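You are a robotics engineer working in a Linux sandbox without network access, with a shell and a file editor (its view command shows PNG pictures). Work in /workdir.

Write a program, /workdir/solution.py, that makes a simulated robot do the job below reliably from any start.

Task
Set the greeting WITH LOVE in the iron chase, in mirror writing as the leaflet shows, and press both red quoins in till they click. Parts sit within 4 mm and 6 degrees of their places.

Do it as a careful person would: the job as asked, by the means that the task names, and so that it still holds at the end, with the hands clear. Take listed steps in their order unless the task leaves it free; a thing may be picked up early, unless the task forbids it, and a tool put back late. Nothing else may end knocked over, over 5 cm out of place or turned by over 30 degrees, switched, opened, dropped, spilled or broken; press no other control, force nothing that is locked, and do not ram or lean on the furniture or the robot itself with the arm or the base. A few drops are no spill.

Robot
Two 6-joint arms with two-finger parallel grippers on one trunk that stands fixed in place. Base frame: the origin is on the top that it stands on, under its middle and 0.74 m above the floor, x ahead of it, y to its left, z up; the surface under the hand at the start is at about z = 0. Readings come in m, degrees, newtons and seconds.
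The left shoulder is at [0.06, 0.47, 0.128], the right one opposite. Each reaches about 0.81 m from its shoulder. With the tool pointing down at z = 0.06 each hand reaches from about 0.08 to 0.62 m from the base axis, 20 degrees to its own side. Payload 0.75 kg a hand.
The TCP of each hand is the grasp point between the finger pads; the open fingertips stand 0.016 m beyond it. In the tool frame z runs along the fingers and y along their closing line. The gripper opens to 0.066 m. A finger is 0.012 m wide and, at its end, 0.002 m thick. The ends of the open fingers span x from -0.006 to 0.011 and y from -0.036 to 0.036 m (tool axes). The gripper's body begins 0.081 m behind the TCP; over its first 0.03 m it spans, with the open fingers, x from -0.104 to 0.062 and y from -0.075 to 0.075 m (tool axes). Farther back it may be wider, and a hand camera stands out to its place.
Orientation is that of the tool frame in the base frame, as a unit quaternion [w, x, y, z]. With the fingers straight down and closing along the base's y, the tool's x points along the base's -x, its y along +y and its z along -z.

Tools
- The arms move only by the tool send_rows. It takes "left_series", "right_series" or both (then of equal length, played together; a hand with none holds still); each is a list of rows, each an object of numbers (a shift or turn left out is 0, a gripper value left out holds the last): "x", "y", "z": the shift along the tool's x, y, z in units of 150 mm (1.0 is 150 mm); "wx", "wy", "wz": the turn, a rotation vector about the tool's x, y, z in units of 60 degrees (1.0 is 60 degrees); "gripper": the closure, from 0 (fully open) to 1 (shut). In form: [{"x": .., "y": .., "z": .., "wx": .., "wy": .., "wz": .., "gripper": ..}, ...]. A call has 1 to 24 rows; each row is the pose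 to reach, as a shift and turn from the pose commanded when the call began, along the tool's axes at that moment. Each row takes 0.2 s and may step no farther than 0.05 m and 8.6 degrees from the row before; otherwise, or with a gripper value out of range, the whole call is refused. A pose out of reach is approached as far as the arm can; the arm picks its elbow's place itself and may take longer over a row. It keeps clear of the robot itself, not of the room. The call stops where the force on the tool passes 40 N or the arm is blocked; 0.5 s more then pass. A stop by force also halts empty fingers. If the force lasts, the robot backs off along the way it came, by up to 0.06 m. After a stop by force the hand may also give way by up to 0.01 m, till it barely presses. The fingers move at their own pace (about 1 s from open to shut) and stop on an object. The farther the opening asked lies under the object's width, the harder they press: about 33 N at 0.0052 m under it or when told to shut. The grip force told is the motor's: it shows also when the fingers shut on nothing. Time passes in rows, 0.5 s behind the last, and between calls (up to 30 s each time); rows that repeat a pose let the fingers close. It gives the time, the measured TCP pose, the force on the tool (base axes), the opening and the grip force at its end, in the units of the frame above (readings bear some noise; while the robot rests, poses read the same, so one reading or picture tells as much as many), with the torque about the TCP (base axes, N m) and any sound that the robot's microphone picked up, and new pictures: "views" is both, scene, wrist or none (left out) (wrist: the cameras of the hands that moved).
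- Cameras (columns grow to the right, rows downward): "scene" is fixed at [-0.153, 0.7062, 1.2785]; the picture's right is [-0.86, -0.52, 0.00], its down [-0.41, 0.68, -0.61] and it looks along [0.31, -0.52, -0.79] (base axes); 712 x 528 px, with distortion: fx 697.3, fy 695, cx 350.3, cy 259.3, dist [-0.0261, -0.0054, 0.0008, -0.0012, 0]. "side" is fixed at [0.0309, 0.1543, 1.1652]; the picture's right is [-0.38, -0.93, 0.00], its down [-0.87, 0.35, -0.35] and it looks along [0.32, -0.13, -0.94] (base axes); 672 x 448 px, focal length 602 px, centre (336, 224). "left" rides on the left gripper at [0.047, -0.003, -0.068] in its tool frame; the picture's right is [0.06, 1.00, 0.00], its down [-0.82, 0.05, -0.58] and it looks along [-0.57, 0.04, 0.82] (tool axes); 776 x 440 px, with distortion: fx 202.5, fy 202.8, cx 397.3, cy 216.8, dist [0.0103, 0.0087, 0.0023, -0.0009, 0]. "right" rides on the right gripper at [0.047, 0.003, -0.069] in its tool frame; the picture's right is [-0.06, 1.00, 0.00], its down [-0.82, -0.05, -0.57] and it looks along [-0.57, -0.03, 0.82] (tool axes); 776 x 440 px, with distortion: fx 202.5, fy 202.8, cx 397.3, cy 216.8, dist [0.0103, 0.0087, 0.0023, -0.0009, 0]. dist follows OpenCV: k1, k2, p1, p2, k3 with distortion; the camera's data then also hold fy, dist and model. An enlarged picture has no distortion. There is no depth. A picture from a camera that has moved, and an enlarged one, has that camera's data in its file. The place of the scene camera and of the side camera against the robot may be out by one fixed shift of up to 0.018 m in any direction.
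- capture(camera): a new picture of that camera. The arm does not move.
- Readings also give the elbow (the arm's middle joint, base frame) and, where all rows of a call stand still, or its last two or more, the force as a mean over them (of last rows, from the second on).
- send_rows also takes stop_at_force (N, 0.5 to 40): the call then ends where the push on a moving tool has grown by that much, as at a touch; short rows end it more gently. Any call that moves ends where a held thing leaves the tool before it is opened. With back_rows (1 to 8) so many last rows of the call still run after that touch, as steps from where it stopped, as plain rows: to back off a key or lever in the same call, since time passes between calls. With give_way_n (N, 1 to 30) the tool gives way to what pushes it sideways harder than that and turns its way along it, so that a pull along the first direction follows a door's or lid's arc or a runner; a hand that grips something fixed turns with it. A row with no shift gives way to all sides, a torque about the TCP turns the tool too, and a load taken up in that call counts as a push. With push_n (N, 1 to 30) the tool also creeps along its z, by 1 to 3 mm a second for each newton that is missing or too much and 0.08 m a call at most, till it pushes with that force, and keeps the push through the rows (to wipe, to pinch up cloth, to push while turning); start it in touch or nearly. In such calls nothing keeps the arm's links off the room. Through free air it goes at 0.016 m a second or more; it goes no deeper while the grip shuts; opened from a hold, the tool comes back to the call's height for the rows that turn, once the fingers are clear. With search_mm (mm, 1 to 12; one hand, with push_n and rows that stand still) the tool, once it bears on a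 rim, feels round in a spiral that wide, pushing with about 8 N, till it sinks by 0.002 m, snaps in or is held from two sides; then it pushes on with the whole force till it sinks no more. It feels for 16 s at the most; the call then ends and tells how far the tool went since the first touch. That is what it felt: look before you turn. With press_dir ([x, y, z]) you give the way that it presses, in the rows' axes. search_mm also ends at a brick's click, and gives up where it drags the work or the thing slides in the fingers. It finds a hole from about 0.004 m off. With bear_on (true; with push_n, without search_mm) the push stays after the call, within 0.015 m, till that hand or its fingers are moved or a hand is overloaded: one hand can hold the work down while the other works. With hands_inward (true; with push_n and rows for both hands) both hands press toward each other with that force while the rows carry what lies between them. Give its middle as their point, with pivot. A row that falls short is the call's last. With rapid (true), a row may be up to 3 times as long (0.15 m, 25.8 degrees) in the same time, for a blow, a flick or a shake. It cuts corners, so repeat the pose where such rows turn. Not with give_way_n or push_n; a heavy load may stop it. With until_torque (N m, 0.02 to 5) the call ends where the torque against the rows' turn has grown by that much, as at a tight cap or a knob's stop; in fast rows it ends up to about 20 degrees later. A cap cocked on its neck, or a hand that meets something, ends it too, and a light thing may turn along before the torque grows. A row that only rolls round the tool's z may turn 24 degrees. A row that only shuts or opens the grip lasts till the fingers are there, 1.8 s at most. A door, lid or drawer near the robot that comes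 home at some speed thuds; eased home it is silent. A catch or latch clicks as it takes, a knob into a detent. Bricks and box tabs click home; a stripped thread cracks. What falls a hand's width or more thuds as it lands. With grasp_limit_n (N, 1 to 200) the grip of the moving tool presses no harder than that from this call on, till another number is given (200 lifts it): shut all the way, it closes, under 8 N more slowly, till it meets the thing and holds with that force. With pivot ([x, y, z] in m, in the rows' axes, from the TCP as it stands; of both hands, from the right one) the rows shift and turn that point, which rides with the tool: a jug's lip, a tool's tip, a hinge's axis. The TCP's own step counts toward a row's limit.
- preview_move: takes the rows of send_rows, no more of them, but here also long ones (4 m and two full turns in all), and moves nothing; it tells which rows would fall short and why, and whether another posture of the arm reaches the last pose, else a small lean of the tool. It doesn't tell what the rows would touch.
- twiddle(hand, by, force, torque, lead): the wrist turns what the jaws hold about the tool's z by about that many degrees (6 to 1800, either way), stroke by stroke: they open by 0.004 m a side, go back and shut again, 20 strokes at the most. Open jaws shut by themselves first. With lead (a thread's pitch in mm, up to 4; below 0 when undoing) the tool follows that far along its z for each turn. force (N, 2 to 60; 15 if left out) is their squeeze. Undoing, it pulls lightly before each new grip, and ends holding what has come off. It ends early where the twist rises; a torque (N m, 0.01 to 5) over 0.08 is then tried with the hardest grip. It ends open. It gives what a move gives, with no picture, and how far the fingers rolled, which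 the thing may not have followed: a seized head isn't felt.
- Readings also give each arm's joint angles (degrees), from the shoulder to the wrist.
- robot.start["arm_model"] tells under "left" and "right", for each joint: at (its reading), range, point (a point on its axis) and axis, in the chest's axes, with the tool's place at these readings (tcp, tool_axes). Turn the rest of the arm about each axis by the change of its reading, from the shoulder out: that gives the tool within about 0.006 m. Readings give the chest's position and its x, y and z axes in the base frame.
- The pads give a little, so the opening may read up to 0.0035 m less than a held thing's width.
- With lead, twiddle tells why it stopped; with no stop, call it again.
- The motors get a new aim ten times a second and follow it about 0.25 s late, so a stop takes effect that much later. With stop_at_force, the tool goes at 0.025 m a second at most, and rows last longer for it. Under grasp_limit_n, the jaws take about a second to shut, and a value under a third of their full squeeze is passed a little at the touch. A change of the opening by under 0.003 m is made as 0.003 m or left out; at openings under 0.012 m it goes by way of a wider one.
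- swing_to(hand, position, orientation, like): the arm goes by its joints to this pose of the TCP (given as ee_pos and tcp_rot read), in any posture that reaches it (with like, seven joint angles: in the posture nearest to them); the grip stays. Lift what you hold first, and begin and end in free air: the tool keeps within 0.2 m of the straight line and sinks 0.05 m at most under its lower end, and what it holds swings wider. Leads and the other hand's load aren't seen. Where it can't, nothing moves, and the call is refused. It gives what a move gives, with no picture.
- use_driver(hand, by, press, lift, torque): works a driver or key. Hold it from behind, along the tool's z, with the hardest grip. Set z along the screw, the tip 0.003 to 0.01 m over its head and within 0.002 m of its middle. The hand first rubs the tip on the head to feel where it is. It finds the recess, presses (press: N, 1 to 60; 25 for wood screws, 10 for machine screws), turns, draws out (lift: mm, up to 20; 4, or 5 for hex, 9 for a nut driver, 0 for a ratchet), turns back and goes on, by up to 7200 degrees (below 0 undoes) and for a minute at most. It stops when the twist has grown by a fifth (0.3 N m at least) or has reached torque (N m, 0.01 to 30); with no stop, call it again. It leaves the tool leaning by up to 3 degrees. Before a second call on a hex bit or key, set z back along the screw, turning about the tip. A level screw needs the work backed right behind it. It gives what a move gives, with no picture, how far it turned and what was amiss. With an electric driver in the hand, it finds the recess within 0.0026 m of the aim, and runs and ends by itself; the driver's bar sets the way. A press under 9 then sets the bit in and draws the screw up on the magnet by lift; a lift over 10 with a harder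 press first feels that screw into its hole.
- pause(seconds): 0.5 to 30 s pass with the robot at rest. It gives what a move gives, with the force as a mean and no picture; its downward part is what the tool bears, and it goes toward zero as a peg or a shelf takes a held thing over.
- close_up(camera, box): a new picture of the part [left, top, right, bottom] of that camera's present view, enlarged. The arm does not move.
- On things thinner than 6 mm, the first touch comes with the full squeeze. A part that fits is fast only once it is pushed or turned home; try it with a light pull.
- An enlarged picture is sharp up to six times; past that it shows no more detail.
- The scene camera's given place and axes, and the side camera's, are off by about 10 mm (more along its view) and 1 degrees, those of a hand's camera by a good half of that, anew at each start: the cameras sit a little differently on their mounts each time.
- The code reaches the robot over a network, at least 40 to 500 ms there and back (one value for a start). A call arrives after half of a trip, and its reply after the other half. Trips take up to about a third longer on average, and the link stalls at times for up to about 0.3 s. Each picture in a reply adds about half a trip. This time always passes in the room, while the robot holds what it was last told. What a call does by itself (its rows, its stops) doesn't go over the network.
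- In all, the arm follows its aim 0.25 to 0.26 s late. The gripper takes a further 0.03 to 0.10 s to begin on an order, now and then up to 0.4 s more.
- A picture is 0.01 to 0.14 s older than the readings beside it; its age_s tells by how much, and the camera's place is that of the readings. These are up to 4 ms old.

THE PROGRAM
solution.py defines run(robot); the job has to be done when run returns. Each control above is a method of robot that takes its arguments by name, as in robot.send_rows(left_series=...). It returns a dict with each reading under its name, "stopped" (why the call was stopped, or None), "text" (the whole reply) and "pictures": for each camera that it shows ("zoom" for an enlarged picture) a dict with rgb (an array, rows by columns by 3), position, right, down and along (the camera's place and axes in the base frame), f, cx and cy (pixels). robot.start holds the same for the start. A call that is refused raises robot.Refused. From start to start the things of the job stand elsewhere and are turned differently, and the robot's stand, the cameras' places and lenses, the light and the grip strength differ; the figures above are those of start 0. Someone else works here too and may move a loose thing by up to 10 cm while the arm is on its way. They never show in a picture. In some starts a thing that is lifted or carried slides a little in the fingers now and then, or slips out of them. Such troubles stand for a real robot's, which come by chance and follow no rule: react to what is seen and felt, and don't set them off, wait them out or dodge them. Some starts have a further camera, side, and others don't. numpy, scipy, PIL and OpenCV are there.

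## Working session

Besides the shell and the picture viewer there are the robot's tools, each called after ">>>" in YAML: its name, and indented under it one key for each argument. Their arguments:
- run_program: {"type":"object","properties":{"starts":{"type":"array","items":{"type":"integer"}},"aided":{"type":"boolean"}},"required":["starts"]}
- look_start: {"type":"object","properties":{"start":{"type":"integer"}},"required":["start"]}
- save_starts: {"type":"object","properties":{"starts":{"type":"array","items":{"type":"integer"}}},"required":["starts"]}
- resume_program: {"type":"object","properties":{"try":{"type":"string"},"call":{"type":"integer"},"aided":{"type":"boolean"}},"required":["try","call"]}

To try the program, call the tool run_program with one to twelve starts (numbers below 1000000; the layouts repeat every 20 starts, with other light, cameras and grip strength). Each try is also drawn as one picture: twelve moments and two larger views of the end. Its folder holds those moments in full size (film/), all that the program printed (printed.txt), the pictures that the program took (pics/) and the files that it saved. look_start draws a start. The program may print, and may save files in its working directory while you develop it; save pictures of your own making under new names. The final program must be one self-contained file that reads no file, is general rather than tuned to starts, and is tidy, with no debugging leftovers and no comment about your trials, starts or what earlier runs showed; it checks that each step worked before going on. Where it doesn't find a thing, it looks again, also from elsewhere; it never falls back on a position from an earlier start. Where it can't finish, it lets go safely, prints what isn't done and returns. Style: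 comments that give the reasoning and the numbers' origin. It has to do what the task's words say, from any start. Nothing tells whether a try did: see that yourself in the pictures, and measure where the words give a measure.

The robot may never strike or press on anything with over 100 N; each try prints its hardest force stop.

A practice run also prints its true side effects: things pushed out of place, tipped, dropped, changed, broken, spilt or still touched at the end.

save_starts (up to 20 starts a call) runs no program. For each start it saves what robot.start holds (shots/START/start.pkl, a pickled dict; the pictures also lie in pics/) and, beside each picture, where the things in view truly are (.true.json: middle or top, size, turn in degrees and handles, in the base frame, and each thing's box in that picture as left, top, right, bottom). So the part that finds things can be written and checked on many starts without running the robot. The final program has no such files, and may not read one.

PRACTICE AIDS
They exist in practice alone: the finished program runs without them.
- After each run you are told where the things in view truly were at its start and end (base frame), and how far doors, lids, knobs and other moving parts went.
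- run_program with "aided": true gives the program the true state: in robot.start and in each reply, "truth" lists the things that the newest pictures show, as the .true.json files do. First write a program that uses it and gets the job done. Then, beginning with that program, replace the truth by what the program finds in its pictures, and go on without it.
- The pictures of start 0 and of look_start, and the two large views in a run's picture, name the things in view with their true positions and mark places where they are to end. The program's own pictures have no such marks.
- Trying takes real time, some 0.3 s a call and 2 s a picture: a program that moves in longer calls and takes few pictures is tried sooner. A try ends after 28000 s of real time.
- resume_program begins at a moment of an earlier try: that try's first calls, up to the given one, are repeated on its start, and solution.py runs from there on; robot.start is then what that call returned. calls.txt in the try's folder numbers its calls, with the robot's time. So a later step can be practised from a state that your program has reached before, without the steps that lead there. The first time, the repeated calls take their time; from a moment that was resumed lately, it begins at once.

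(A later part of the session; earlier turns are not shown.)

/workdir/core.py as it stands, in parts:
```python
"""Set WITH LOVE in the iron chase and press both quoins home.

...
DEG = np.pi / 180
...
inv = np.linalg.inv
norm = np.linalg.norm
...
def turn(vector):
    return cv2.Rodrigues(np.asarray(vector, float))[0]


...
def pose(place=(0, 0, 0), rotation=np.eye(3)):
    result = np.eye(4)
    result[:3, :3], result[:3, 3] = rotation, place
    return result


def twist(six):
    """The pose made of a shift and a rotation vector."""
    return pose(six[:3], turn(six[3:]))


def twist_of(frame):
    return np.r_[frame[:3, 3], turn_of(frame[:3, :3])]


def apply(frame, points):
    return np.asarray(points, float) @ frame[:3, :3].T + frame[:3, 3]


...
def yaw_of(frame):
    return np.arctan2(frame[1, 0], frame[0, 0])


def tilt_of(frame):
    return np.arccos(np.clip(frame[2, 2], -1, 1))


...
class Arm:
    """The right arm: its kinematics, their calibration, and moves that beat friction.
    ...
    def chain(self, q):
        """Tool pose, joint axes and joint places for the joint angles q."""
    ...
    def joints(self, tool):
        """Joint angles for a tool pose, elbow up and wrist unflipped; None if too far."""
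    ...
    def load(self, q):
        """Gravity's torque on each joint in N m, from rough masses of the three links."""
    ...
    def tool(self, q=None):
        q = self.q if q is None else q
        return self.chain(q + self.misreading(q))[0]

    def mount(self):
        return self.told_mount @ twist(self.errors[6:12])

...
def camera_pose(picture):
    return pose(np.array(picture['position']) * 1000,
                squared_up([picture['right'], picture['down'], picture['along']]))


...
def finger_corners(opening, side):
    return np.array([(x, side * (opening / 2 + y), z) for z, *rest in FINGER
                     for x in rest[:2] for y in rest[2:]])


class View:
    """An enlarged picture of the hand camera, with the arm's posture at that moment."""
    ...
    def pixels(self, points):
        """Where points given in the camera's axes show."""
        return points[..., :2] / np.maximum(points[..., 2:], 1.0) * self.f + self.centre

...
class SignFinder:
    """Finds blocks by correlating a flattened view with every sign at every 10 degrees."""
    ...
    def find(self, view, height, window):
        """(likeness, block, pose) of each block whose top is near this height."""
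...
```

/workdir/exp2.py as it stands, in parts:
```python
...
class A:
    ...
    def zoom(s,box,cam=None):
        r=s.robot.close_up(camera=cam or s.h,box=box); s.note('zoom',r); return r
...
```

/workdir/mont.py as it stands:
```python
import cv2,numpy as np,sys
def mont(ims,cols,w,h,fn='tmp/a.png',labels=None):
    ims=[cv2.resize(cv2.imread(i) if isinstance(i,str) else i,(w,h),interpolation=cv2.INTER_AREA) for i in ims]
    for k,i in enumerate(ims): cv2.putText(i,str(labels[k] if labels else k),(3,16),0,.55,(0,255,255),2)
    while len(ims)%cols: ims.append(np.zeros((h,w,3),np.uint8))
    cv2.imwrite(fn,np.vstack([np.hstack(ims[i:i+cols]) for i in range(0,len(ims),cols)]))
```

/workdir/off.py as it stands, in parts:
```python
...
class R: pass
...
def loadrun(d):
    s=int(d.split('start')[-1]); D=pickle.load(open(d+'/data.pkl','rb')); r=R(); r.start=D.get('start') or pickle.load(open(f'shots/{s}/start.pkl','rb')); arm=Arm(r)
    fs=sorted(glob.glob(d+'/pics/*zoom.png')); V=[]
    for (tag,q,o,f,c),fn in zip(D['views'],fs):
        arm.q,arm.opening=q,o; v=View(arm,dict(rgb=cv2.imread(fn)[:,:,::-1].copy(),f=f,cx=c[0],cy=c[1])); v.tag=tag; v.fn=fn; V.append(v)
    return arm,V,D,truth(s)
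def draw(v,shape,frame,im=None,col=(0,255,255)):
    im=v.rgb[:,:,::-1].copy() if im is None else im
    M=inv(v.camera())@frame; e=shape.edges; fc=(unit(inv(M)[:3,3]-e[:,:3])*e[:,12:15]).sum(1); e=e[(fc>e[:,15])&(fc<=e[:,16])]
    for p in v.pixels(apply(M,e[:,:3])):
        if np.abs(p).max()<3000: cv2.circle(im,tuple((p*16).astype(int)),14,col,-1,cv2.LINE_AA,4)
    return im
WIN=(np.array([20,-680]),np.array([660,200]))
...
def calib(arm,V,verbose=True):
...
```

View /workdir/tmp/a.png

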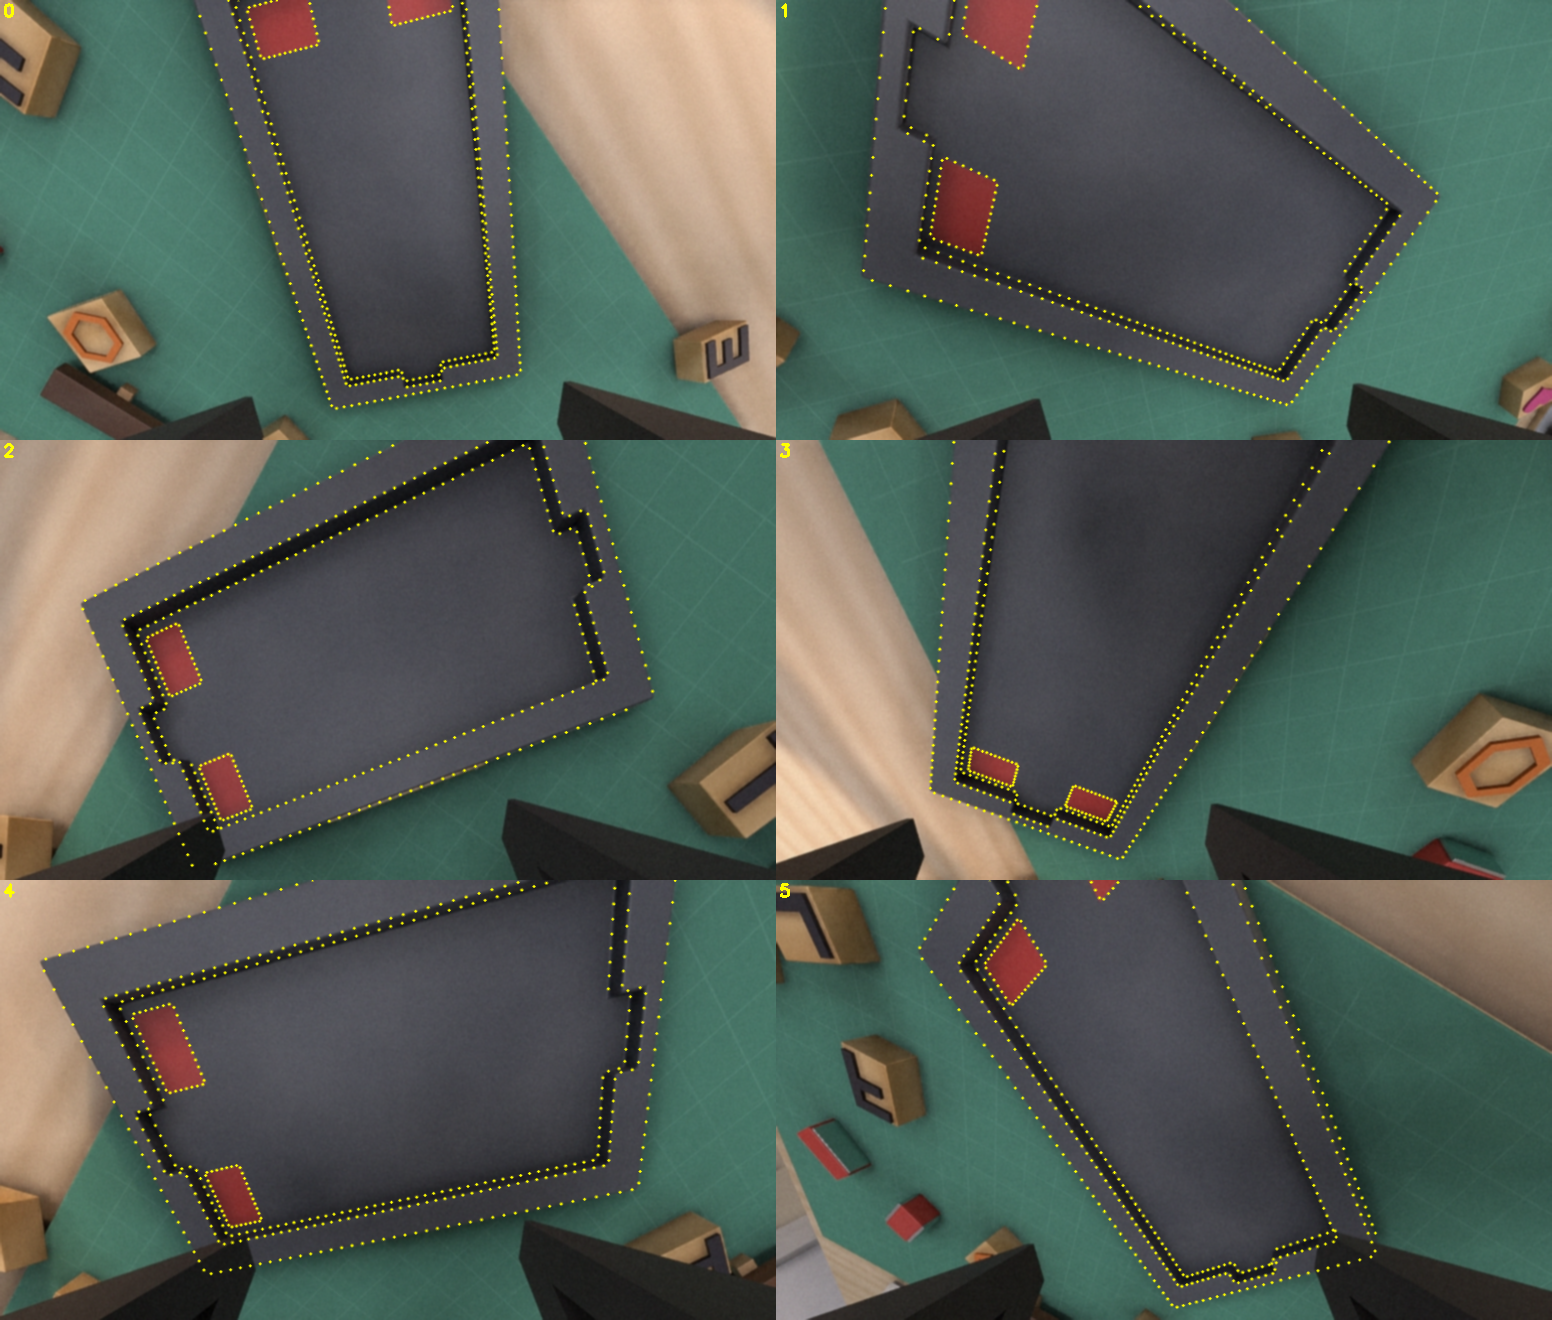

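```bash
cd /workdir && cat > t2.py <<'E'
from off import *
ims=[]
for s in (7,17,0):
    arm,V,D,T=loadrun(f'runs/010_start{s}'); arm.errors,C,m=pickle.load(open(f'runs/010_start{s}/cal.pkl','rb'))
    for v in V[-3:]:
        im=np.clip((v.rgb[:,:,::-1]/255.)**.6*330,0,255).astype(np.uint8)
        for side in (-1,1):
            P=v.pixels(apply(inv(arm.mount()),finger_corners(v.opening,side))).reshape(4,4,2)
            for a,b in ((0,1),(1,3),(3,2),(2,0)): cv2.line(im,tuple(P[0,a].astype(int)),tuple(P[0,b].astype(int)),(0,255,255))
            for k in range(4): cv2.line(im,tuple(P[0,k].astype(int)),tuple(P[1,k].astype(int)),(0,0,255))
        ims.append(im)
mont(ims,3,660,376)
E
python t2.py
```

```text
(no output)
```

View /workdir/tmp/a.png

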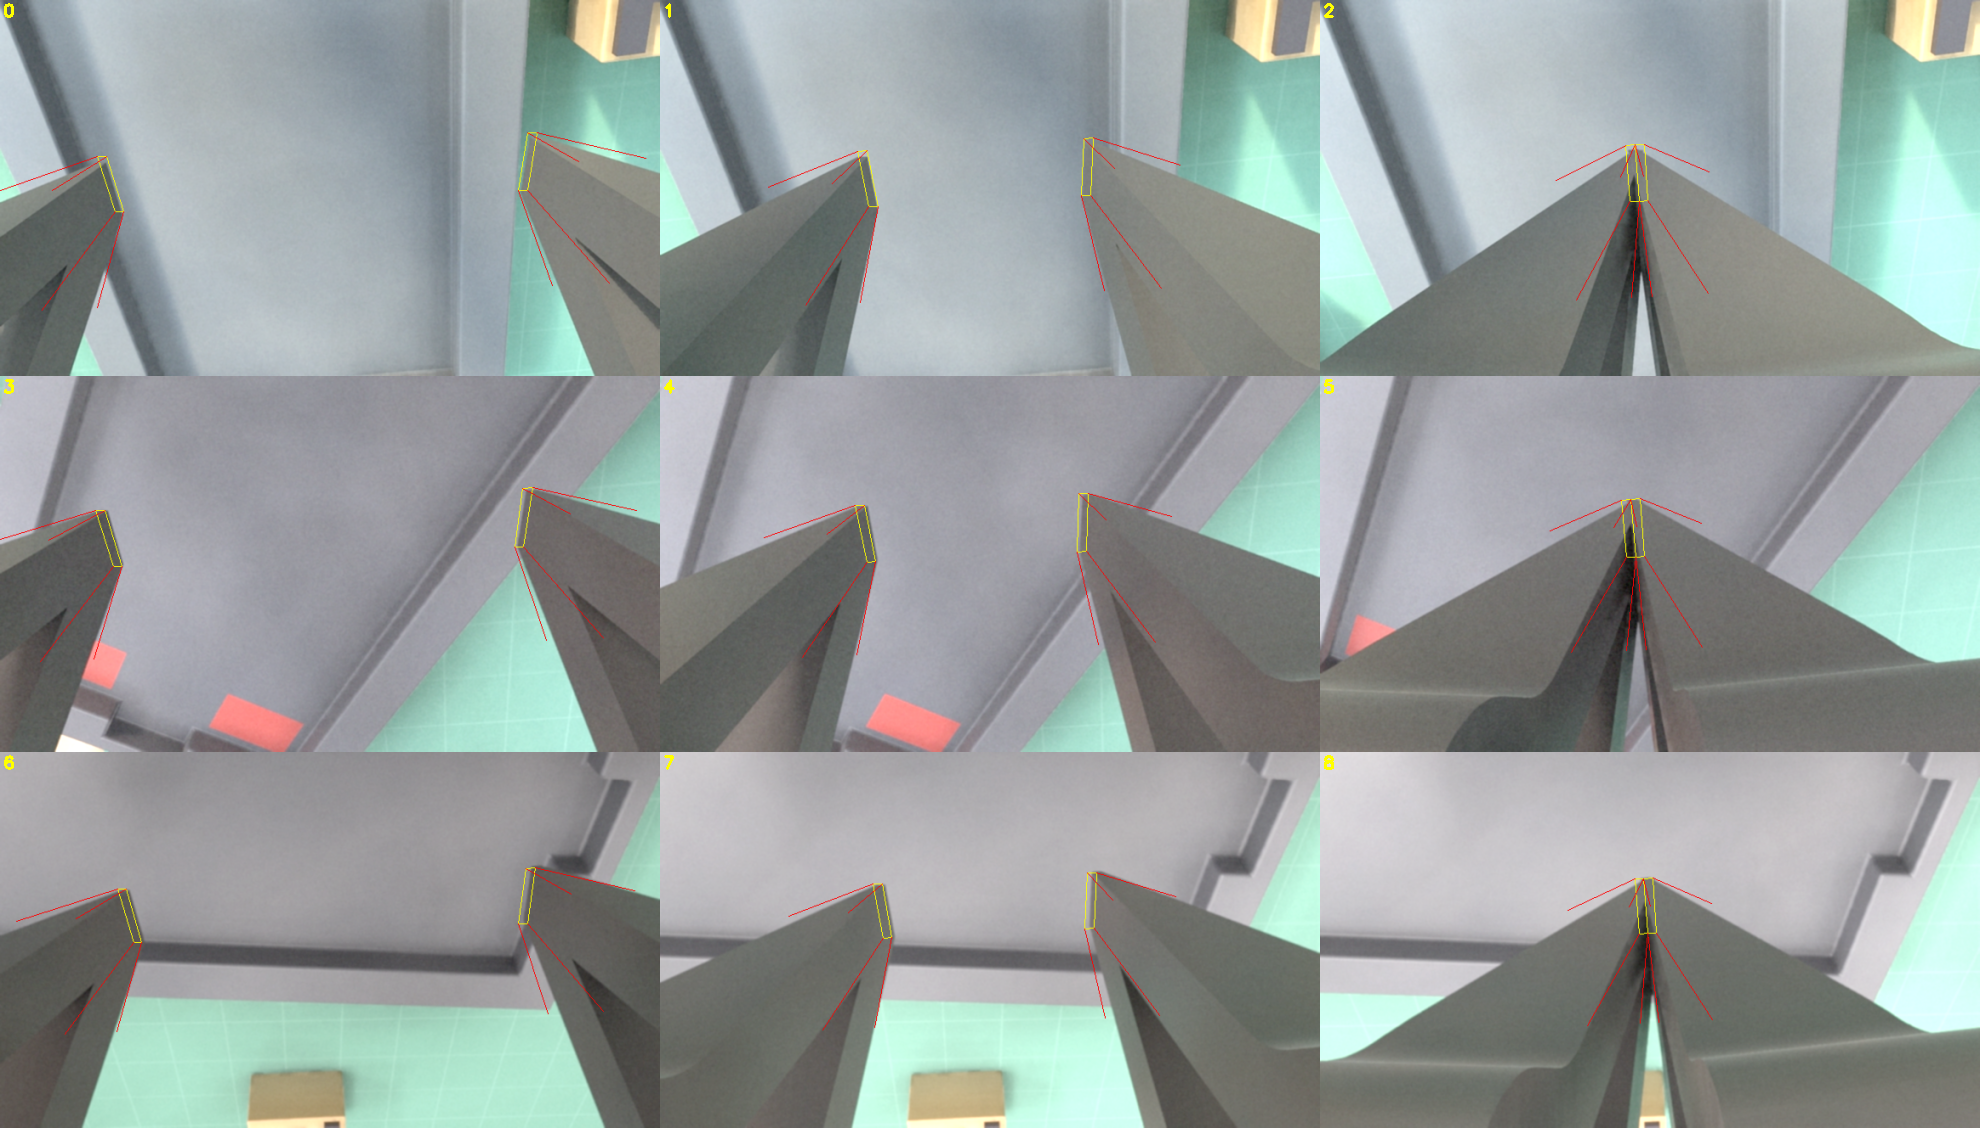

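```bash
cd /workdir && cat > t3.py <<'E'
from off import *
for s in (0,17):
    arm,V,D,T=loadrun(f'runs/010_start{s}')
    C,m,si,ims=calib(arm,V,False)
    for k,(q,M,H) in enumerate(si):
        e=twist_of(inv(C)@arm.tool(q)@arm.mount()@M); print((q/DEG).round(0),e/U,np.sqrt(np.diag(inv(H)))/U,arm.residual[6*k:6*k+6].round(1))
E
python t3.py; cat > t4.py <<'E'
from off import *
SF=SignFinder(); ims=[]
for s in (7,17,0):
    arm,V,D,T=loadrun(f'runs/010_start{s}'); arm.errors,C,m=pickle.load(open(f'runs/010_start{s}/cal.pkl','rb'))
    ch=[t for t in T if t['name']=='iron chase'][0]; W=pose(np.array(ch['centre'])*[1000,1000,0]+[0,0,9],turn(ch['yaw']*DEG*Z))@inv(C)
    for v in V[:7]:
        t=time.time(); F=SF.find(v,29,WIN); out=[]; im=v.rgb[:,:,::-1].copy()
        for l,b,f in F:
            c=apply(W@f,b.middle); th=min(T,key=lambda t:norm(np.array(t['centre'])*1000-c)); d=c-np.array(th['centre'])*1000
            ok=b.name.lower() in th['name'].split() and norm(d)<20
            out.append('%s%s %.2f(%.0f,%.0f,t%.0f/%d)'%('' if ok else '!!',b.name,l,norm(d[:2]),d[2],tilt_of(f)/DEG,th['tilt'])); draw(v,b,f,im)
        print(s,'%.1fs'%(time.time()-t),' '.join(out)); ims.append(im)
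mont([ims[k] for k in (0,2,7,9,14,15)],2,776,440)
E
python t4.py
```

```text
[ 34. -23. 100.  -0. 103.  -1.] [ 0.01  0.18 -0.06  0.42  0.39 -0.08] [0.18 0.31 0.76 0.46 0.48 0.15] [-0.  -0.4  0.1 -1.5 -1.4  0.4]
[39.  2. 91. -0. 87. -0.] [ 0.11 -0.03 -0.41  0.22 -0.43  0.01] [0.14 0.08 0.23 0.45 0.37 0.07] [-0.9  0.3  1.1 -0.3  1.2 -0. ]
[ 33. -20. 129.   3.  49.  42.] [ 1.21 -0.63 -0.28  1.5   1.44  0.64] [0.67 0.13 0.4  0.46 0.35 0.14] [ 2.5  2.2 -1.3 -1.9 -2.4 -3.7]
[ 14.   7. 107.  22.  79.  68.] [-0.49 -0.15  0.19  0.45 -0.12 -0.23] [0.14 0.1  0.15 0.39 0.3  0.11] [ 1.4  0.5 -0.6 -1.3 -0.3  1.6]
[ 38.  13.  90.  -1.  95. 148.] [ 0.47 -0.07  0.    0.5   0.43  0.17] [0.14 0.13 0.21 0.2  0.25 0.12] [-1.1 -0.  -0.2 -2.6 -2.9 -1.1]
[ 34.   1. 110.   0.  69.  84.] [ 0.39  0.37 -0.11  0.02  0.84 -0.1 ] [0.24 0.11 0.24 0.42 0.31 0.1 ] [ 0.2 -0.7  1.5 -0.  -2.5  0.7]
[ 57.   9.  98. -23.  82.  43.] [ 0.44  0.55 -0.24 -0.08  0.18  0.04] [0.66 0.15 0.53 0.41 0.41 0.13] [-0.5 -2.3  0.7  0.2 -0.6 -0.3]
[ 35.  27.  75.   8.  99. -43.] [-0.11 -0.05  0.01  0.62  0.3   0.2 ] [0.13 0.06 0.18 0.26 0.16 0.06] [ 0.8  0.2 -0.3 -2.4 -1.8 -1.7]
[ 45.   2. 109.  -0.  69. -84.] [-0.05 -0.11  0.04  0.76 -0.01 -0.18] [0.16 0.06 0.14 0.31 0.24 0.06] [-0.1  0.3 -0.4 -2.2 -0.1  1.5]
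[ 67. -17. 132. -29.  53. -54.] [ 0.75  0.67  0.02  0.7   0.42 -0.02] [0.14 0.07 0.23 0.32 0.18 0.07] [-2.2 -2.6  0.2 -2.6 -2.   0.2]
[  24.   -3.  109.   18.   80. -169.] [-0.57 -0.83  0.57  1.07 -0.35 -0.55] [0.43 0.1  0.32 0.33 0.31 0.11] [ 0.9  2.6 -3.1 -2.2 -0.7  3.6]
[ 60.   7.  70.  -0. 105.  -0.] [-0.14 -0.33 -0.85  0.07 -0.03 -0.04] [0.16 0.14 0.43 0.48 0.61 0.15] [ 0.5  0.7  1.9 -0.1  0.2  0.2]
[50. -1. 94. -0. 86. -0.] [-0.18  0.13 -0.56  0.33 -0.42  0.01] [0.12 0.08 0.25 0.48 0.34 0.07] [ 0.3 -0.5  1.4 -0.9  1.2 -0.1]
[ 44. -23. 131.   3.  50.  42.] [ 1.24  0.77 -0.04 -0.14 -0.01 -0.15] [0.07 0.07 0.21 0.32 0.18 0.07] [-4.7 -3.   0.1  0.4  0.3  1.3]
[ 23.   4. 110.  22.  78.  66.] [-0.27 -0.2   0.06  0.04  0.09 -0.05] [0.14 0.09 0.13 0.19 0.22 0.1 ] [ 1.2  0.7 -0.2 -0.2 -0.7  0.4]
[ 48.  10.  94.  -1.  94. 148.] [-0.8   0.05 -0.41  0.14 -0.48  0.1 ] [0.39 0.06 0.23 0.33 0.28 0.07] [ 0.5 -0.2  1.2 -0.8  1.5 -0.8]
[ 44.  -3. 114.   0.  68.  84.] [-0.45 -0.07  0.32 -0.15 -0.01  0.06] [0.15 0.05 0.11 0.24 0.22 0.05] [ 1.7  0.3 -1.2  0.5  0.  -0.5]
[ 69.   6. 102. -23.  81.  45.] [ 0.03 -0.22 -0.2  -0.39 -0.3   0.16] [0.2  0.14 0.24 0.24 0.26 0.14] [-0.8  0.2 -0.1  1.5  0.7 -0.9]
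[ 45.  23.  81.   8.  97. -43.] [ 0.21 -0.19  0.29 -0.19  0.1   0.2 ] [0.19 0.11 0.41 0.67 0.25 0.11] [-0.6  0.5 -0.7  0.8  0.2 -1.3]
[ 56.  -1. 113.   0.  69. -84.] [-0.24  0.07  0.26  0.23 -0.4   0.07] [0.18 0.07 0.13 0.26 0.25 0.05] [ 0.2 -0.1 -1.2 -0.9  1.5 -0.6]
[ 80. -20. 135. -30.  55. -52.] [-0.17  0.09  0.57  0.11  0.67 -0.14] [0.08 0.08 0.26 0.24 0.17 0.07] [ 0.5  0.   0.   0.1 -3.2  1.1]
[  34.   -6.  112.   17.   79. -170.] [ 0.32 -0.07 -0.04 -0.05  0.04 -0.05] [0.2  0.11 0.23 0.26 0.27 0.13] [-1.1  0.2  0.2  0.3 -0.4  0.3]
7 0.7s H 0.97(1,2,t1/0) F 0.97(2,-2,t1/0) L 0.97(1,-1,t0/0) V 0.96(0,-1,t0/0) W 0.96(1,-1,t1/0) hexagon 0.93(2,1,t1/0) !!L 0.84(7,8,t6/90) !!L 0.73(80,2,t5/0) !!T 0.73(19,-4,t8/0)
7 0.8s heart 0.98(0,-1,t0/0) O 0.97(2,-3,t0/0) V 0.97(1,-1,t1/0) K 0.96(1,-1,t1/0) T 0.95(1,-2,t8/0) W 0.95(1,-1,t1/0) !!L 0.76(99,-6,t7/0) !!heart 0.73(83,1,t2/0)
7 0.9s O 0.98(0,-2,t0/0) K 0.97(0,-1,t0/0) T 0.96(1,-2,t0/0) !!N 0.96(98,3,t4/0) E 0.96(1,-2,t1/0) !!L 0.84(71,-3,t3/0) !!L 0.81(79,-5,t12/0) !!L 0.79(17,-2,t5/0) !!L 0.75(17,1,t7/0) !!L 0.72(106,0,t4/0) !!L 0.71(52,-3,t8/0)
7 0.8s E 0.96(0,-1,t1/0) !!N 0.96(96,5,t6/0) !!V 0.77(134,-2,t5/0) !!L 0.77(89,-0,t8/0) !!L 0.76(79,-3,t5/0) !!L 0.75(108,-3,t3/0) !!L 0.73(68,-0,t6/0) !!L 0.72(52,-3,t1/0) !!I 0.71(89,-4,t7/0)
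7 0.9s I 0.97(1,-0,t1/0) !!L 0.90(54,-3,t8/0) !!L 0.79(168,-6,t1/0) !!L 0.78(102,-2,t4/0) !!L 0.73(140,-1,t7/0) !!heart 0.72(49,2,t3/0)
7 0.8s F 0.97(0,-2,t2/0) I 0.95(1,-1,t1/0) T 0.95(1,-2,t0/0) !!N 0.92(99,1,t2/0) !!L 0.76(192,-4,t2/0) !!L 0.76(85,1,t5/0) !!L 0.74(96,-7,t10/0) !!L 0.74(74,-1,t7/0) !!L 0.70(106,-3,t4/0)
7 0.7s F 0.98(0,-1,t0/0) H 0.96(1,2,t0/0) hexagon 0.94(1,2,t1/0) !!L 0.85(11,1,t3/0) !!L 0.79(184,-1,t4/0) !!L 0.76(116,-2,t3/0) !!L 0.71(50,-1,t4/0)
17 0.7s L 0.98(3,-5,t8/0) I 0.98(1,-2,t0/0) H 0.98(1,-1,t1/0) F 0.97(2,-3,t2/0) V 0.97(1,-4,t8/14) hexagon 0.93(2,0,t1/0) !!heart 0.84(86,-0,t6/0) !!heart 0.77(15,3,t5/0) !!heart 0.74(20,0,t2/0) !!heart 0.72(87,-2,t9/0) !!L 0.72(78,3,t1/0) !!L 0.71(102,1,t1/14)
17 0.7s E 0.98(3,-3,t20/22) T 0.98(2,-2,t2/0) !!K 0.96(95,2,t1/22) hexagon 0.93(2,-0,t1/0) !!L 0.72(66,-5,t7/0) !!L 0.71(80,4,t5/0)
17 0.9s O 0.98(4,-2,t1/0) T 0.98(2,-1,t1/0) heart 0.98(4,-1,t2/0) !!K 0.98(93,2,t1/22) W 0.97(3,-1,t1/0) !!N 0.96(104,1,t8/0) !!L 0.83(97,-7,t8/0) !!L 0.74(13,-4,t2/0) !!I 0.74(51,-3,t7/0) !!L 0.72(15,-1,t4/0) !!L 0.71(37,-2,t4/0)
17 0.9s heart 0.99(2,-1,t1/0) O 0.98(2,-0,t0/0) !!N 0.98(103,5,t7/0) !!L 0.86(122,-4,t6/0) !!L 0.80(182,-4,t3/0) !!L 0.75(89,-1,t0/0) !!L 0.75(16,-2,t5/0) !!L 0.75(26,-7,t6/0) !!L 0.73(49,-4,t7/0) !!I 0.72(25,-8,t15/0) !!L 0.71(73,-5,t13/0) !!L 0.70(111,-5,t6/0)
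17 0.8s W 0.97(1,-1,t0/0) !!V 0.85(85,-5,t10/0) !!L 0.84(144,-0,t8/0) !!L 0.75(199,-0,t3/0) !!L 0.74(53,-2,t6/0) !!L 0.71(155,0,t2/0) !!L 0.71(98,-4,t5/0) !!L 0.71(128,-1,t2/0)
17 0.9s F 0.98(1,-4,t5/0) hexagon 0.96(2,1,t1/0) T 0.96(3,-1,t1/0) !!N 0.93(106,-0,t2/0) !!L 0.83(17,-2,t3/0) !!L 0.82(143,-2,t2/0) !!L 0.79(160,-1,t5/0) !!L 0.75(104,-3,t4/0)
17 0.8s F 0.98(2,-3,t1/0) I 0.98(1,-2,t1/0) L 0.98(2,-4,t7/0) H 0.98(2,-3,t2/0) hexagon 0.93(4,-1,t1/0) !!heart 0.84(84,-1,t5/0) !!heart 0.80(3,-1,t10/0) !!heart 0.77(4,-1,t3/0) !!L 0.75(155,-7,t6/0) !!L 0.74(143,-4,t1/0) !!heart 0.72(19,3,t2/0) !!L 0.72(90,0,t0/0)
0 0.7s L 0.99(1,1,t2/0) H 0.97(0,1,t0/0) V 0.96(5,-3,t2/20) !!F 0.95(110,-5,t0/0) hexagon 0.95(1,-1,t1/0) !!heart 0.85(76,4,t5/0) !!L 0.84(15,-8,t5/0) !!heart 0.84(82,-2,t3/0) !!L 0.76(26,-2,t1/20) !!heart 0.75(83,-1,t4/0) L 0.74(14,3,t3/0) !!L 0.72(27,3,t2/0) !!T 0.72(13,8,t3/0) !!L 0.72(17,3,t3/0)
0 0.8s L 0.99(2,3,t5/0) O 0.98(2,-0,t1/0) heart 0.98(4,-0,t3/0) W 0.97(2,0,t1/0) I 0.92(5,-4,t2/0) !!heart 0.81(79,2,t5/0) !!heart 0.78(22,-5,t11/0) !!T 0.78(18,5,t5/0) !!heart 0.75(72,3,t4/0) !!L 0.71(131,-6,t4/0) !!heart 0.70(15,-3,t6/0)
0 0.9s W 0.99(2,1,t2/0) heart 0.99(2,2,t2/0) !!K 0.98(127,4,t1/21) I 0.98(3,-1,t1/0) T 0.96(6,-2,t1/0) !!N 0.95(86,0,t8/0) !!L 0.74(77,-4,t5/0) !!L 0.72(47,-3,t1/21) !!L 0.72(92,-6,t4/0)
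0 0.9s T 0.97(3,0,t1/0) !!N 0.97(87,5,t6/0) !!V 0.90(201,-6,t9/0) !!L 0.83(155,-5,t4/0) !!L 0.75(77,-2,t9/0) !!I 0.75(160,-6,t5/0) !!T 0.72(218,-5,t5/0)
0 0.8s !!heart 0.79(5,-3,t3/0) !!L 0.75(113,2,t1/0) !!L 0.74(115,-10,t6/0) !!L 0.74(70,-3,t7/0) !!L 0.72(107,-1,t4/0) !!L 0.71(45,-4,t3/0) !!L 0.71(19,-3,t1/0)
0 0.8s !!F 0.98(107,-4,t6/0) !!heart 0.91(16,-1,t2/0) !!heart 0.78(2,-2,t1/0) !!L 0.74(72,-1,t2/0)
0 0.7s !!F 0.98(108,-2,t2/0) hexagon 0.96(3,-0,t5/0) !!L 0.87(16,-6,t1/0) !!L 0.85(12,-5,t2/0)
```

```bash
cd /workdir && cat > t5.py <<'E'
from off import *
import lab
sets=[]
for s in (7,17,0):
    arm,V,D,T=loadrun(f'runs/010_start{s}'); C,m,si,ims=calib(arm,V,False); sets.append((s,arm,C,si))
for s in (16,2,9):
    r=R(); r.start=pickle.load(open(f'shots/{s}/start.pkl','rb')); arm=Arm(r); V=[]
    for p in lab.load(f'runs/005_start{s}')[:24]:
        arm.q=arm.joints(camera_pose(p)@inv(arm.told_mount)); arm.opening=66; v=View(arm,p); v.tag='cal'; V.append(v)
    V[0].tag='survey'; C,m,si,ims=calib(arm,V,False); sets.append((s,arm,C,si))
pickle.dump([(s,a.errors,C,si) for s,a,C,si in sets],open('tmp/sets.pkl','wb'))
E
python t5.py; cat > t6.py <<'E'
from off import *
for s,err,C,si in pickle.load(open('tmp/sets.pkl','rb')):
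    r=R(); r.start=pickle.load(open(f'shots/{s}/start.pkl','rb')); arm=Arm(r)
    floor = np.diag([0.25] * 3 + [0.1 * DEG] * 3) ** 2
    wh=[np.linalg.cholesky(inv(inv(H)+floor)).T for _,_,H in si]; G=[arm.load(q) for q,_,_ in si]; Q=np.array([q for q,_,_ in si]); dr=np.sign(np.diff(np.r_[Q[:1],Q],axis=0))
    for mode in ('base','tilt','lin','sgn','dir','flex','focal'):
        d=np.r_[np.array([0.01,1.5,1.5,4,3,4])*DEG,4,4,8,[.6*DEG]*3,np.array([.001,.1,.1,.3,.5,.001])*DEG*(5 if mode=='flex' else 1),[.5*DEG]*6]
        def f(v):
            o=[]
            for (q,M,H),w,g,di in zip(si,wh,G,dr):
                x=v[18:24]; qq=q+v[:6]+v[12:18]*g+{'lin':x*(q-Q.mean(0))*2,'sgn':x*np.tanh(g/.1),'dir':x*di}.get(mode,0)
                B=twist(np.r_[0,0,0,x[:2],0]) if mode=='tilt' else np.eye(4)
                M=M.copy()
                if mode=='focal': M[2,3]*=1+x[0]; M[:3,3]*=1+x[1]
                o.append(w@twist_of(inv(arm.chain(qq)[0]@arm.told_mount@twist(v[6:12])@M)@pose(v[24:27],turn(v[27]*Z))@B))
            return np.r_[np.ravel(o),v[:24]/d,(v[26]-9)/1]
        o=least_squares(f,np.r_[err,np.zeros(6),C[:3,3],yaw_of(C)],x_scale=np.r_[d,5,5,5,.05],loss='soft_l1',f_scale=2); v=o.x
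        print(s,len(si),'%-5s'%mode,'%.0f'%o.cost,(v[:6]/DEG).round(1),(v[12:18]/DEG),v[18:24]/DEG,'z %.1f'%v[26],(arm.told_mount@twist(v[6:12]))[:3,3].round(1))
E
python t6.py
```

```text
7 11 base  26 [-0.   0.4  0.3  2.1 -1.5  2.1] [ 0.   -0.02 -0.1  -0.19 -0.08  0.  ] [ 0.  0.  0. -0. -0. -0.] z 7.8 [ 50.2   3.3 -66.7]
7 11 tilt  23 [-0.   0.1  0.4  2.1 -1.5  2.1] [-0.   -0.01 -0.1  -0.18 -0.05  0.  ] [ 0.26 -0.02 -0.   -0.    0.   -0.  ] z 8.3 [ 50.2   3.4 -66.6]
7 11 lin   23 [ 0.   0.1  0.4  2.1 -1.3  2.1] [-0.   -0.02 -0.1  -0.11 -0.03 -0.  ] [ 0.14  0.14  0.05  0.01  0.01 -0.01] z 8.1 [ 50.2   3.4 -66.1]
7 11 sgn   25 [-0.   0.4  0.3  2.1 -1.4  2.2] [ 0.   -0.02 -0.11 -0.09 -0.12  0.  ] [ 0.    0.04  0.03 -0.04  0.    0.07] z 8.0 [ 50.2   3.3 -66.9]
7 11 dir   22 [-0.   0.4  0.1  2.1 -1.4  2.1] [-0.   -0.02 -0.06 -0.18 -0.3   0.  ] [ 0.02 -0.04 -0.06  0.03 -0.1  -0.03] z 8.0 [ 50.2   3.3 -67. ]
7 11 flex  24 [-0.   0.5  0.5  2.1 -1.4  2.2] [-0.   -0.03 -0.18 -0.3  -0.09  0.  ] [0. 0. 0. 0. 0. 0.] z 8.1 [ 50.2   3.3 -67.1]
7 11 focal 25 [-0.   0.2  0.3  2.1 -1.5  2.1] [ 0.   -0.01 -0.07 -0.15 -0.11  0.  ] [-0.04 -0.16 -0.   -0.    0.    0.  ] z 7.9 [ 50.    3.4 -66.2]
17 11 base  33 [ 0.  -0.3 -0.   2.7 -0.6  1.4] [ 0.    0.01  0.03 -0.07  0.3   0.  ] [-0.  0. -0. -0. -0.  0.] z 8.9 [ 48.3   5.8 -69.6]
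17 11 tilt  33 [-0.  -0.3 -0.   2.7 -0.6  1.4] [ 0.    0.01  0.03 -0.07  0.3   0.  ] [ 0.01  0.02  0.    0.    0.   -0.  ] z 8.9 [ 48.3   5.8 -69.7]
17 11 lin   29 [ 0.  -0.1 -0.6  2.7 -0.5  1.5] [0.   0.02 0.08 0.01 0.28 0.  ] [ 0.01  0.09  0.22  0.12  0.17 -0.  ] z 8.8 [ 48.3   5.7 -69.1]
17 11 sgn   30 [-0.  -0.3 -0.   2.7 -0.6  1.5] [-0.    0.01  0.03  0.12  0.59  0.  ] [-0.   -0.03 -0.   -0.06 -0.08  0.01] z 9.4 [ 48.3   5.7 -69.9]
17 11 dir   30 [ 0.  -0.4  0.1  2.7 -0.6  1.3] [ 0.    0.02  0.02 -0.01  0.55 -0.  ] [ 0.   -0.01  0.    0.01  0.05 -0.06] z 9.0 [ 48.3   5.8 -69.8]
17 11 flex  32 [-0.  -0.3 -0.1  2.7 -0.6  1.4] [ 0.    0.01  0.05 -0.06  0.31  0.  ] [-0.  0.  0. -0. -0. -0.] z 8.9 [ 48.3   5.8 -69.6]
17 11 focal 28 [-0.  -0.5 -0.1  2.7 -0.6  1.5] [ 0.    0.03  0.09 -0.04  0.25  0.  ] [ 0.04 -0.48 -0.    0.    0.   -0.  ] z 9.2 [ 48.1   5.7 -68.3]
0 11 base  67 [-0.   0.7 -0.1 -7.1  2.5  0.7] [ 0.   -0.04 -0.09 -0.07  0.18  0.  ] [ 0.  0. -0.  0. -0. -0.] z 10.2 [ 51.1   4.8 -72.2]
0 11 tilt  39 [-0.   1.  -0.2 -6.9  2.6  1. ] [ 0.   -0.06 -0.1  -0.06  0.18  0.  ] [ 0.59  0.56 -0.   -0.   -0.    0.  ] z 9.4 [ 51.2   4.1 -71.9]
0 11 lin   59 [ 0.   1.1 -0.1 -7.1  2.3  0.7] [-0.   -0.07 -0.07 -0.16  0.19  0.  ] [-0.26  0.01 -0.03 -0.03  0.11  0.05] z 9.6 [ 51.2   4.6 -73.7]
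0 11 sgn   60 [-0.   0.7  0.  -7.1  2.5  0.7] [ 0.   -0.05 -0.11 -0.04 -0.31  0.  ] [ 0.    0.08  0.   -0.    0.14  0.3 ] z 9.7 [ 51.4   4.7 -72.2]
0 11 dir   65 [-0.   0.8 -0.2 -7.1  2.6  0.7] [ 0.   -0.06 -0.09 -0.12  0.01  0.  ] [ 0.01  0.04  0.01 -0.01 -0.04  0.06] z 10.2 [ 51.3   4.8 -72. ]
0 11 flex  66 [-0.   0.8  0.2 -7.1  2.5  0.7] [ 0.   -0.05 -0.18 -0.12  0.24  0.  ] [-0.  0.  0. -0. -0.  0.] z 10.2 [ 51.2   4.9 -72.2]
0 11 focal 65 [-0.   0.7 -0.  -7.1  2.5  0.8] [ 0.   -0.05 -0.1  -0.07  0.15  0.  ] [-0.47  0.34  0.   -0.    0.   -0.  ] z 10.1 [ 50.3   4.8 -72.2]
16 24 base  38 [ 0.   0.4  0.5 -2.4 -0.4  5.1] [-0.   -0.03 -0.09 -0.17 -0.17  0.  ] [-0.  0.  0.  0. -0. -0.] z 8.4 [ 45.3   5.  -64.3]
16 24 tilt  36 [ 0.   0.1  0.4 -2.4 -0.5  5.1] [ 0.   -0.04 -0.07 -0.04 -0.08  0.  ] [ 0.1   0.33 -0.    0.   -0.    0.  ] z 8.9 [ 45.2   5.  -63.1]
16 24 lin   31 [-0.  -0.2  0.4 -2.4 -0.2  5. ] [-0.   -0.01 -0.03 -0.12 -0.07  0.  ] [ 0.23  0.34  0.2  -0.03  0.09 -0.01] z 8.7 [ 45.4   5.1 -62.7]
16 24 sgn   37 [ 0.   0.3  0.5 -2.4 -0.4  5.2] [-0.   -0.03 -0.1  -0.13 -0.34  0.  ] [-0.    0.03  0.05  0.    0.04  0.25] z 8.3 [ 45.3   5.  -64.2]
16 24 dir   37 [ 0.   0.4  0.4 -2.4 -0.4  5.1] [ 0.   -0.03 -0.1  -0.13 -0.18  0.  ] [ 0.01 -0.    0.    0.02 -0.    0.01] z 8.4 [ 45.3   5.  -64.2]
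16 24 flex  37 [-0.   0.4  0.6 -2.4 -0.4  5.1] [-0.   -0.03 -0.13 -0.29 -0.24  0.  ] [-0. -0.  0.  0. -0. -0.] z 8.7 [ 45.4   5.  -64.7]
16 24 focal 32 [ 0.   0.1  0.4 -2.4 -0.4  5.1] [-0.    0.   -0.06 -0.07 -0.11  0.  ] [ 0.01 -0.37  0.    0.    0.    0.  ] z 8.7 [ 45.2   5.  -63. ]
2 24 base  33 [ 0.   0.4  0.2  0.6 -0.4 -3.2] [ 0.   -0.03 -0.03 -0.12 -0.21  0.  ] [ 0. -0.  0. -0. -0. -0.] z 7.9 [ 49.4   2.2 -72. ]
2 24 tilt  31 [-0.   0.1  0.2  0.7 -0.5 -3.2] [ 0.   -0.03 -0.02  0.03 -0.09  0.  ] [ 0.17  0.33 -0.   -0.    0.   -0.  ] z 8.6 [ 49.3   2.2 -70.7]
2 24 lin   27 [ 0.  -0.2  0.1  0.6 -0.1 -3.2] [-0.   -0.    0.02 -0.06 -0.2   0.  ] [ 0.27  0.27  0.16 -0.03  0.01 -0.  ] z 8.5 [ 49.5   2.2 -70.1]
2 24 sgn   33 [-0.   0.3  0.2  0.6 -0.4 -3.2] [ 0.   -0.03 -0.04 -0.13 -0.25  0.  ] [-0.    0.04  0.03  0.01  0.02  0.18] z 7.9 [ 49.4   2.2 -71.9]
2 24 dir   32 [-0.   0.4  0.2  0.6 -0.4 -3.2] [ 0.   -0.04 -0.03 -0.11 -0.25  0.  ] [ 0.    0.   -0.    0.   -0.01  0.  ] z 8.0 [ 49.4   2.2 -71.9]
2 24 flex  33 [ 0.   0.5  0.2  0.6 -0.4 -3.2] [-0.   -0.04 -0.04 -0.23 -0.31  0.  ] [ 0.  0. -0.  0.  0. -0.] z 8.2 [ 49.4   2.2 -72.5]
2 24 focal 28 [-0.   0.1  0.2  0.6 -0.4 -3.2] [ 0.   -0.   -0.01 -0.02 -0.15  0.  ] [ 0.07 -0.37  0.   -0.    0.    0.  ] z 8.3 [ 49.3   2.2 -70.8]
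9 24 base  59 [-0.   0.8 -0.8  2.  -2.  -0.8] [-0.   -0.06  0.03 -0.03 -0.35  0.  ] [ 0.  0. -0. -0. -0.  0.] z 8.5 [ 40.7   1.5 -59.4]
9 24 tilt  38 [ 0.   0.2 -0.4  1.8 -2.  -0.9] [-0.   -0.05 -0.03  0.09 -0.02  0.  ] [ 0.71 -0.13  0.    0.   -0.    0.  ] z 9.2 [ 41.    1.7 -57.9]
9 24 lin   56 [-0.   0.  -0.2  2.  -2.1 -0.8] [-0.   -0.03  0.03  0.01 -0.2   0.  ] [ 0.2   0.16  0.08 -0.01  0.13 -0.  ] z 8.6 [ 40.8   1.5 -59.2]
9 24 sgn   58 [-0.   0.7 -0.7  2.  -2.  -0.7] [ 0.   -0.06  0.01  0.1  -0.67  0.  ] [-0.    0.07 -0.07 -0.02  0.06  0.13] z 8.5 [ 40.7   1.5 -59.6]
9 24 dir   58 [-0.   0.7 -0.9  2.  -1.9 -0.8] [ 0.   -0.06  0.05 -0.04 -0.36  0.  ] [ 0.01  0.01  0.   -0.   -0.    0.01] z 8.6 [ 40.7   1.5 -59.4]
9 24 flex  58 [ 0.   0.9 -1.   2.  -2.  -0.8] [ 0.   -0.07  0.06 -0.15 -0.51  0.  ] [-0. -0.  0.  0. -0. -0.] z 8.7 [ 40.7   1.5 -59.9]
9 24 focal 56 [ 0.   0.6 -0.8  2.  -1.9 -0.8] [-0.   -0.05  0.02  0.03 -0.26  0.  ] [ 0.27 -0.31 -0.    0.    0.    0.  ] z 8.8 [ 41.1   1.5 -58.8]
```

```bash
cd /workdir && python - <<'E'
from off import *
fs=sorted(glob.glob('runs/009_start7/pics/*zoom.png')); print(len(fs))
mont(fs[:12],3,660,376)
E
```

```text
8
```

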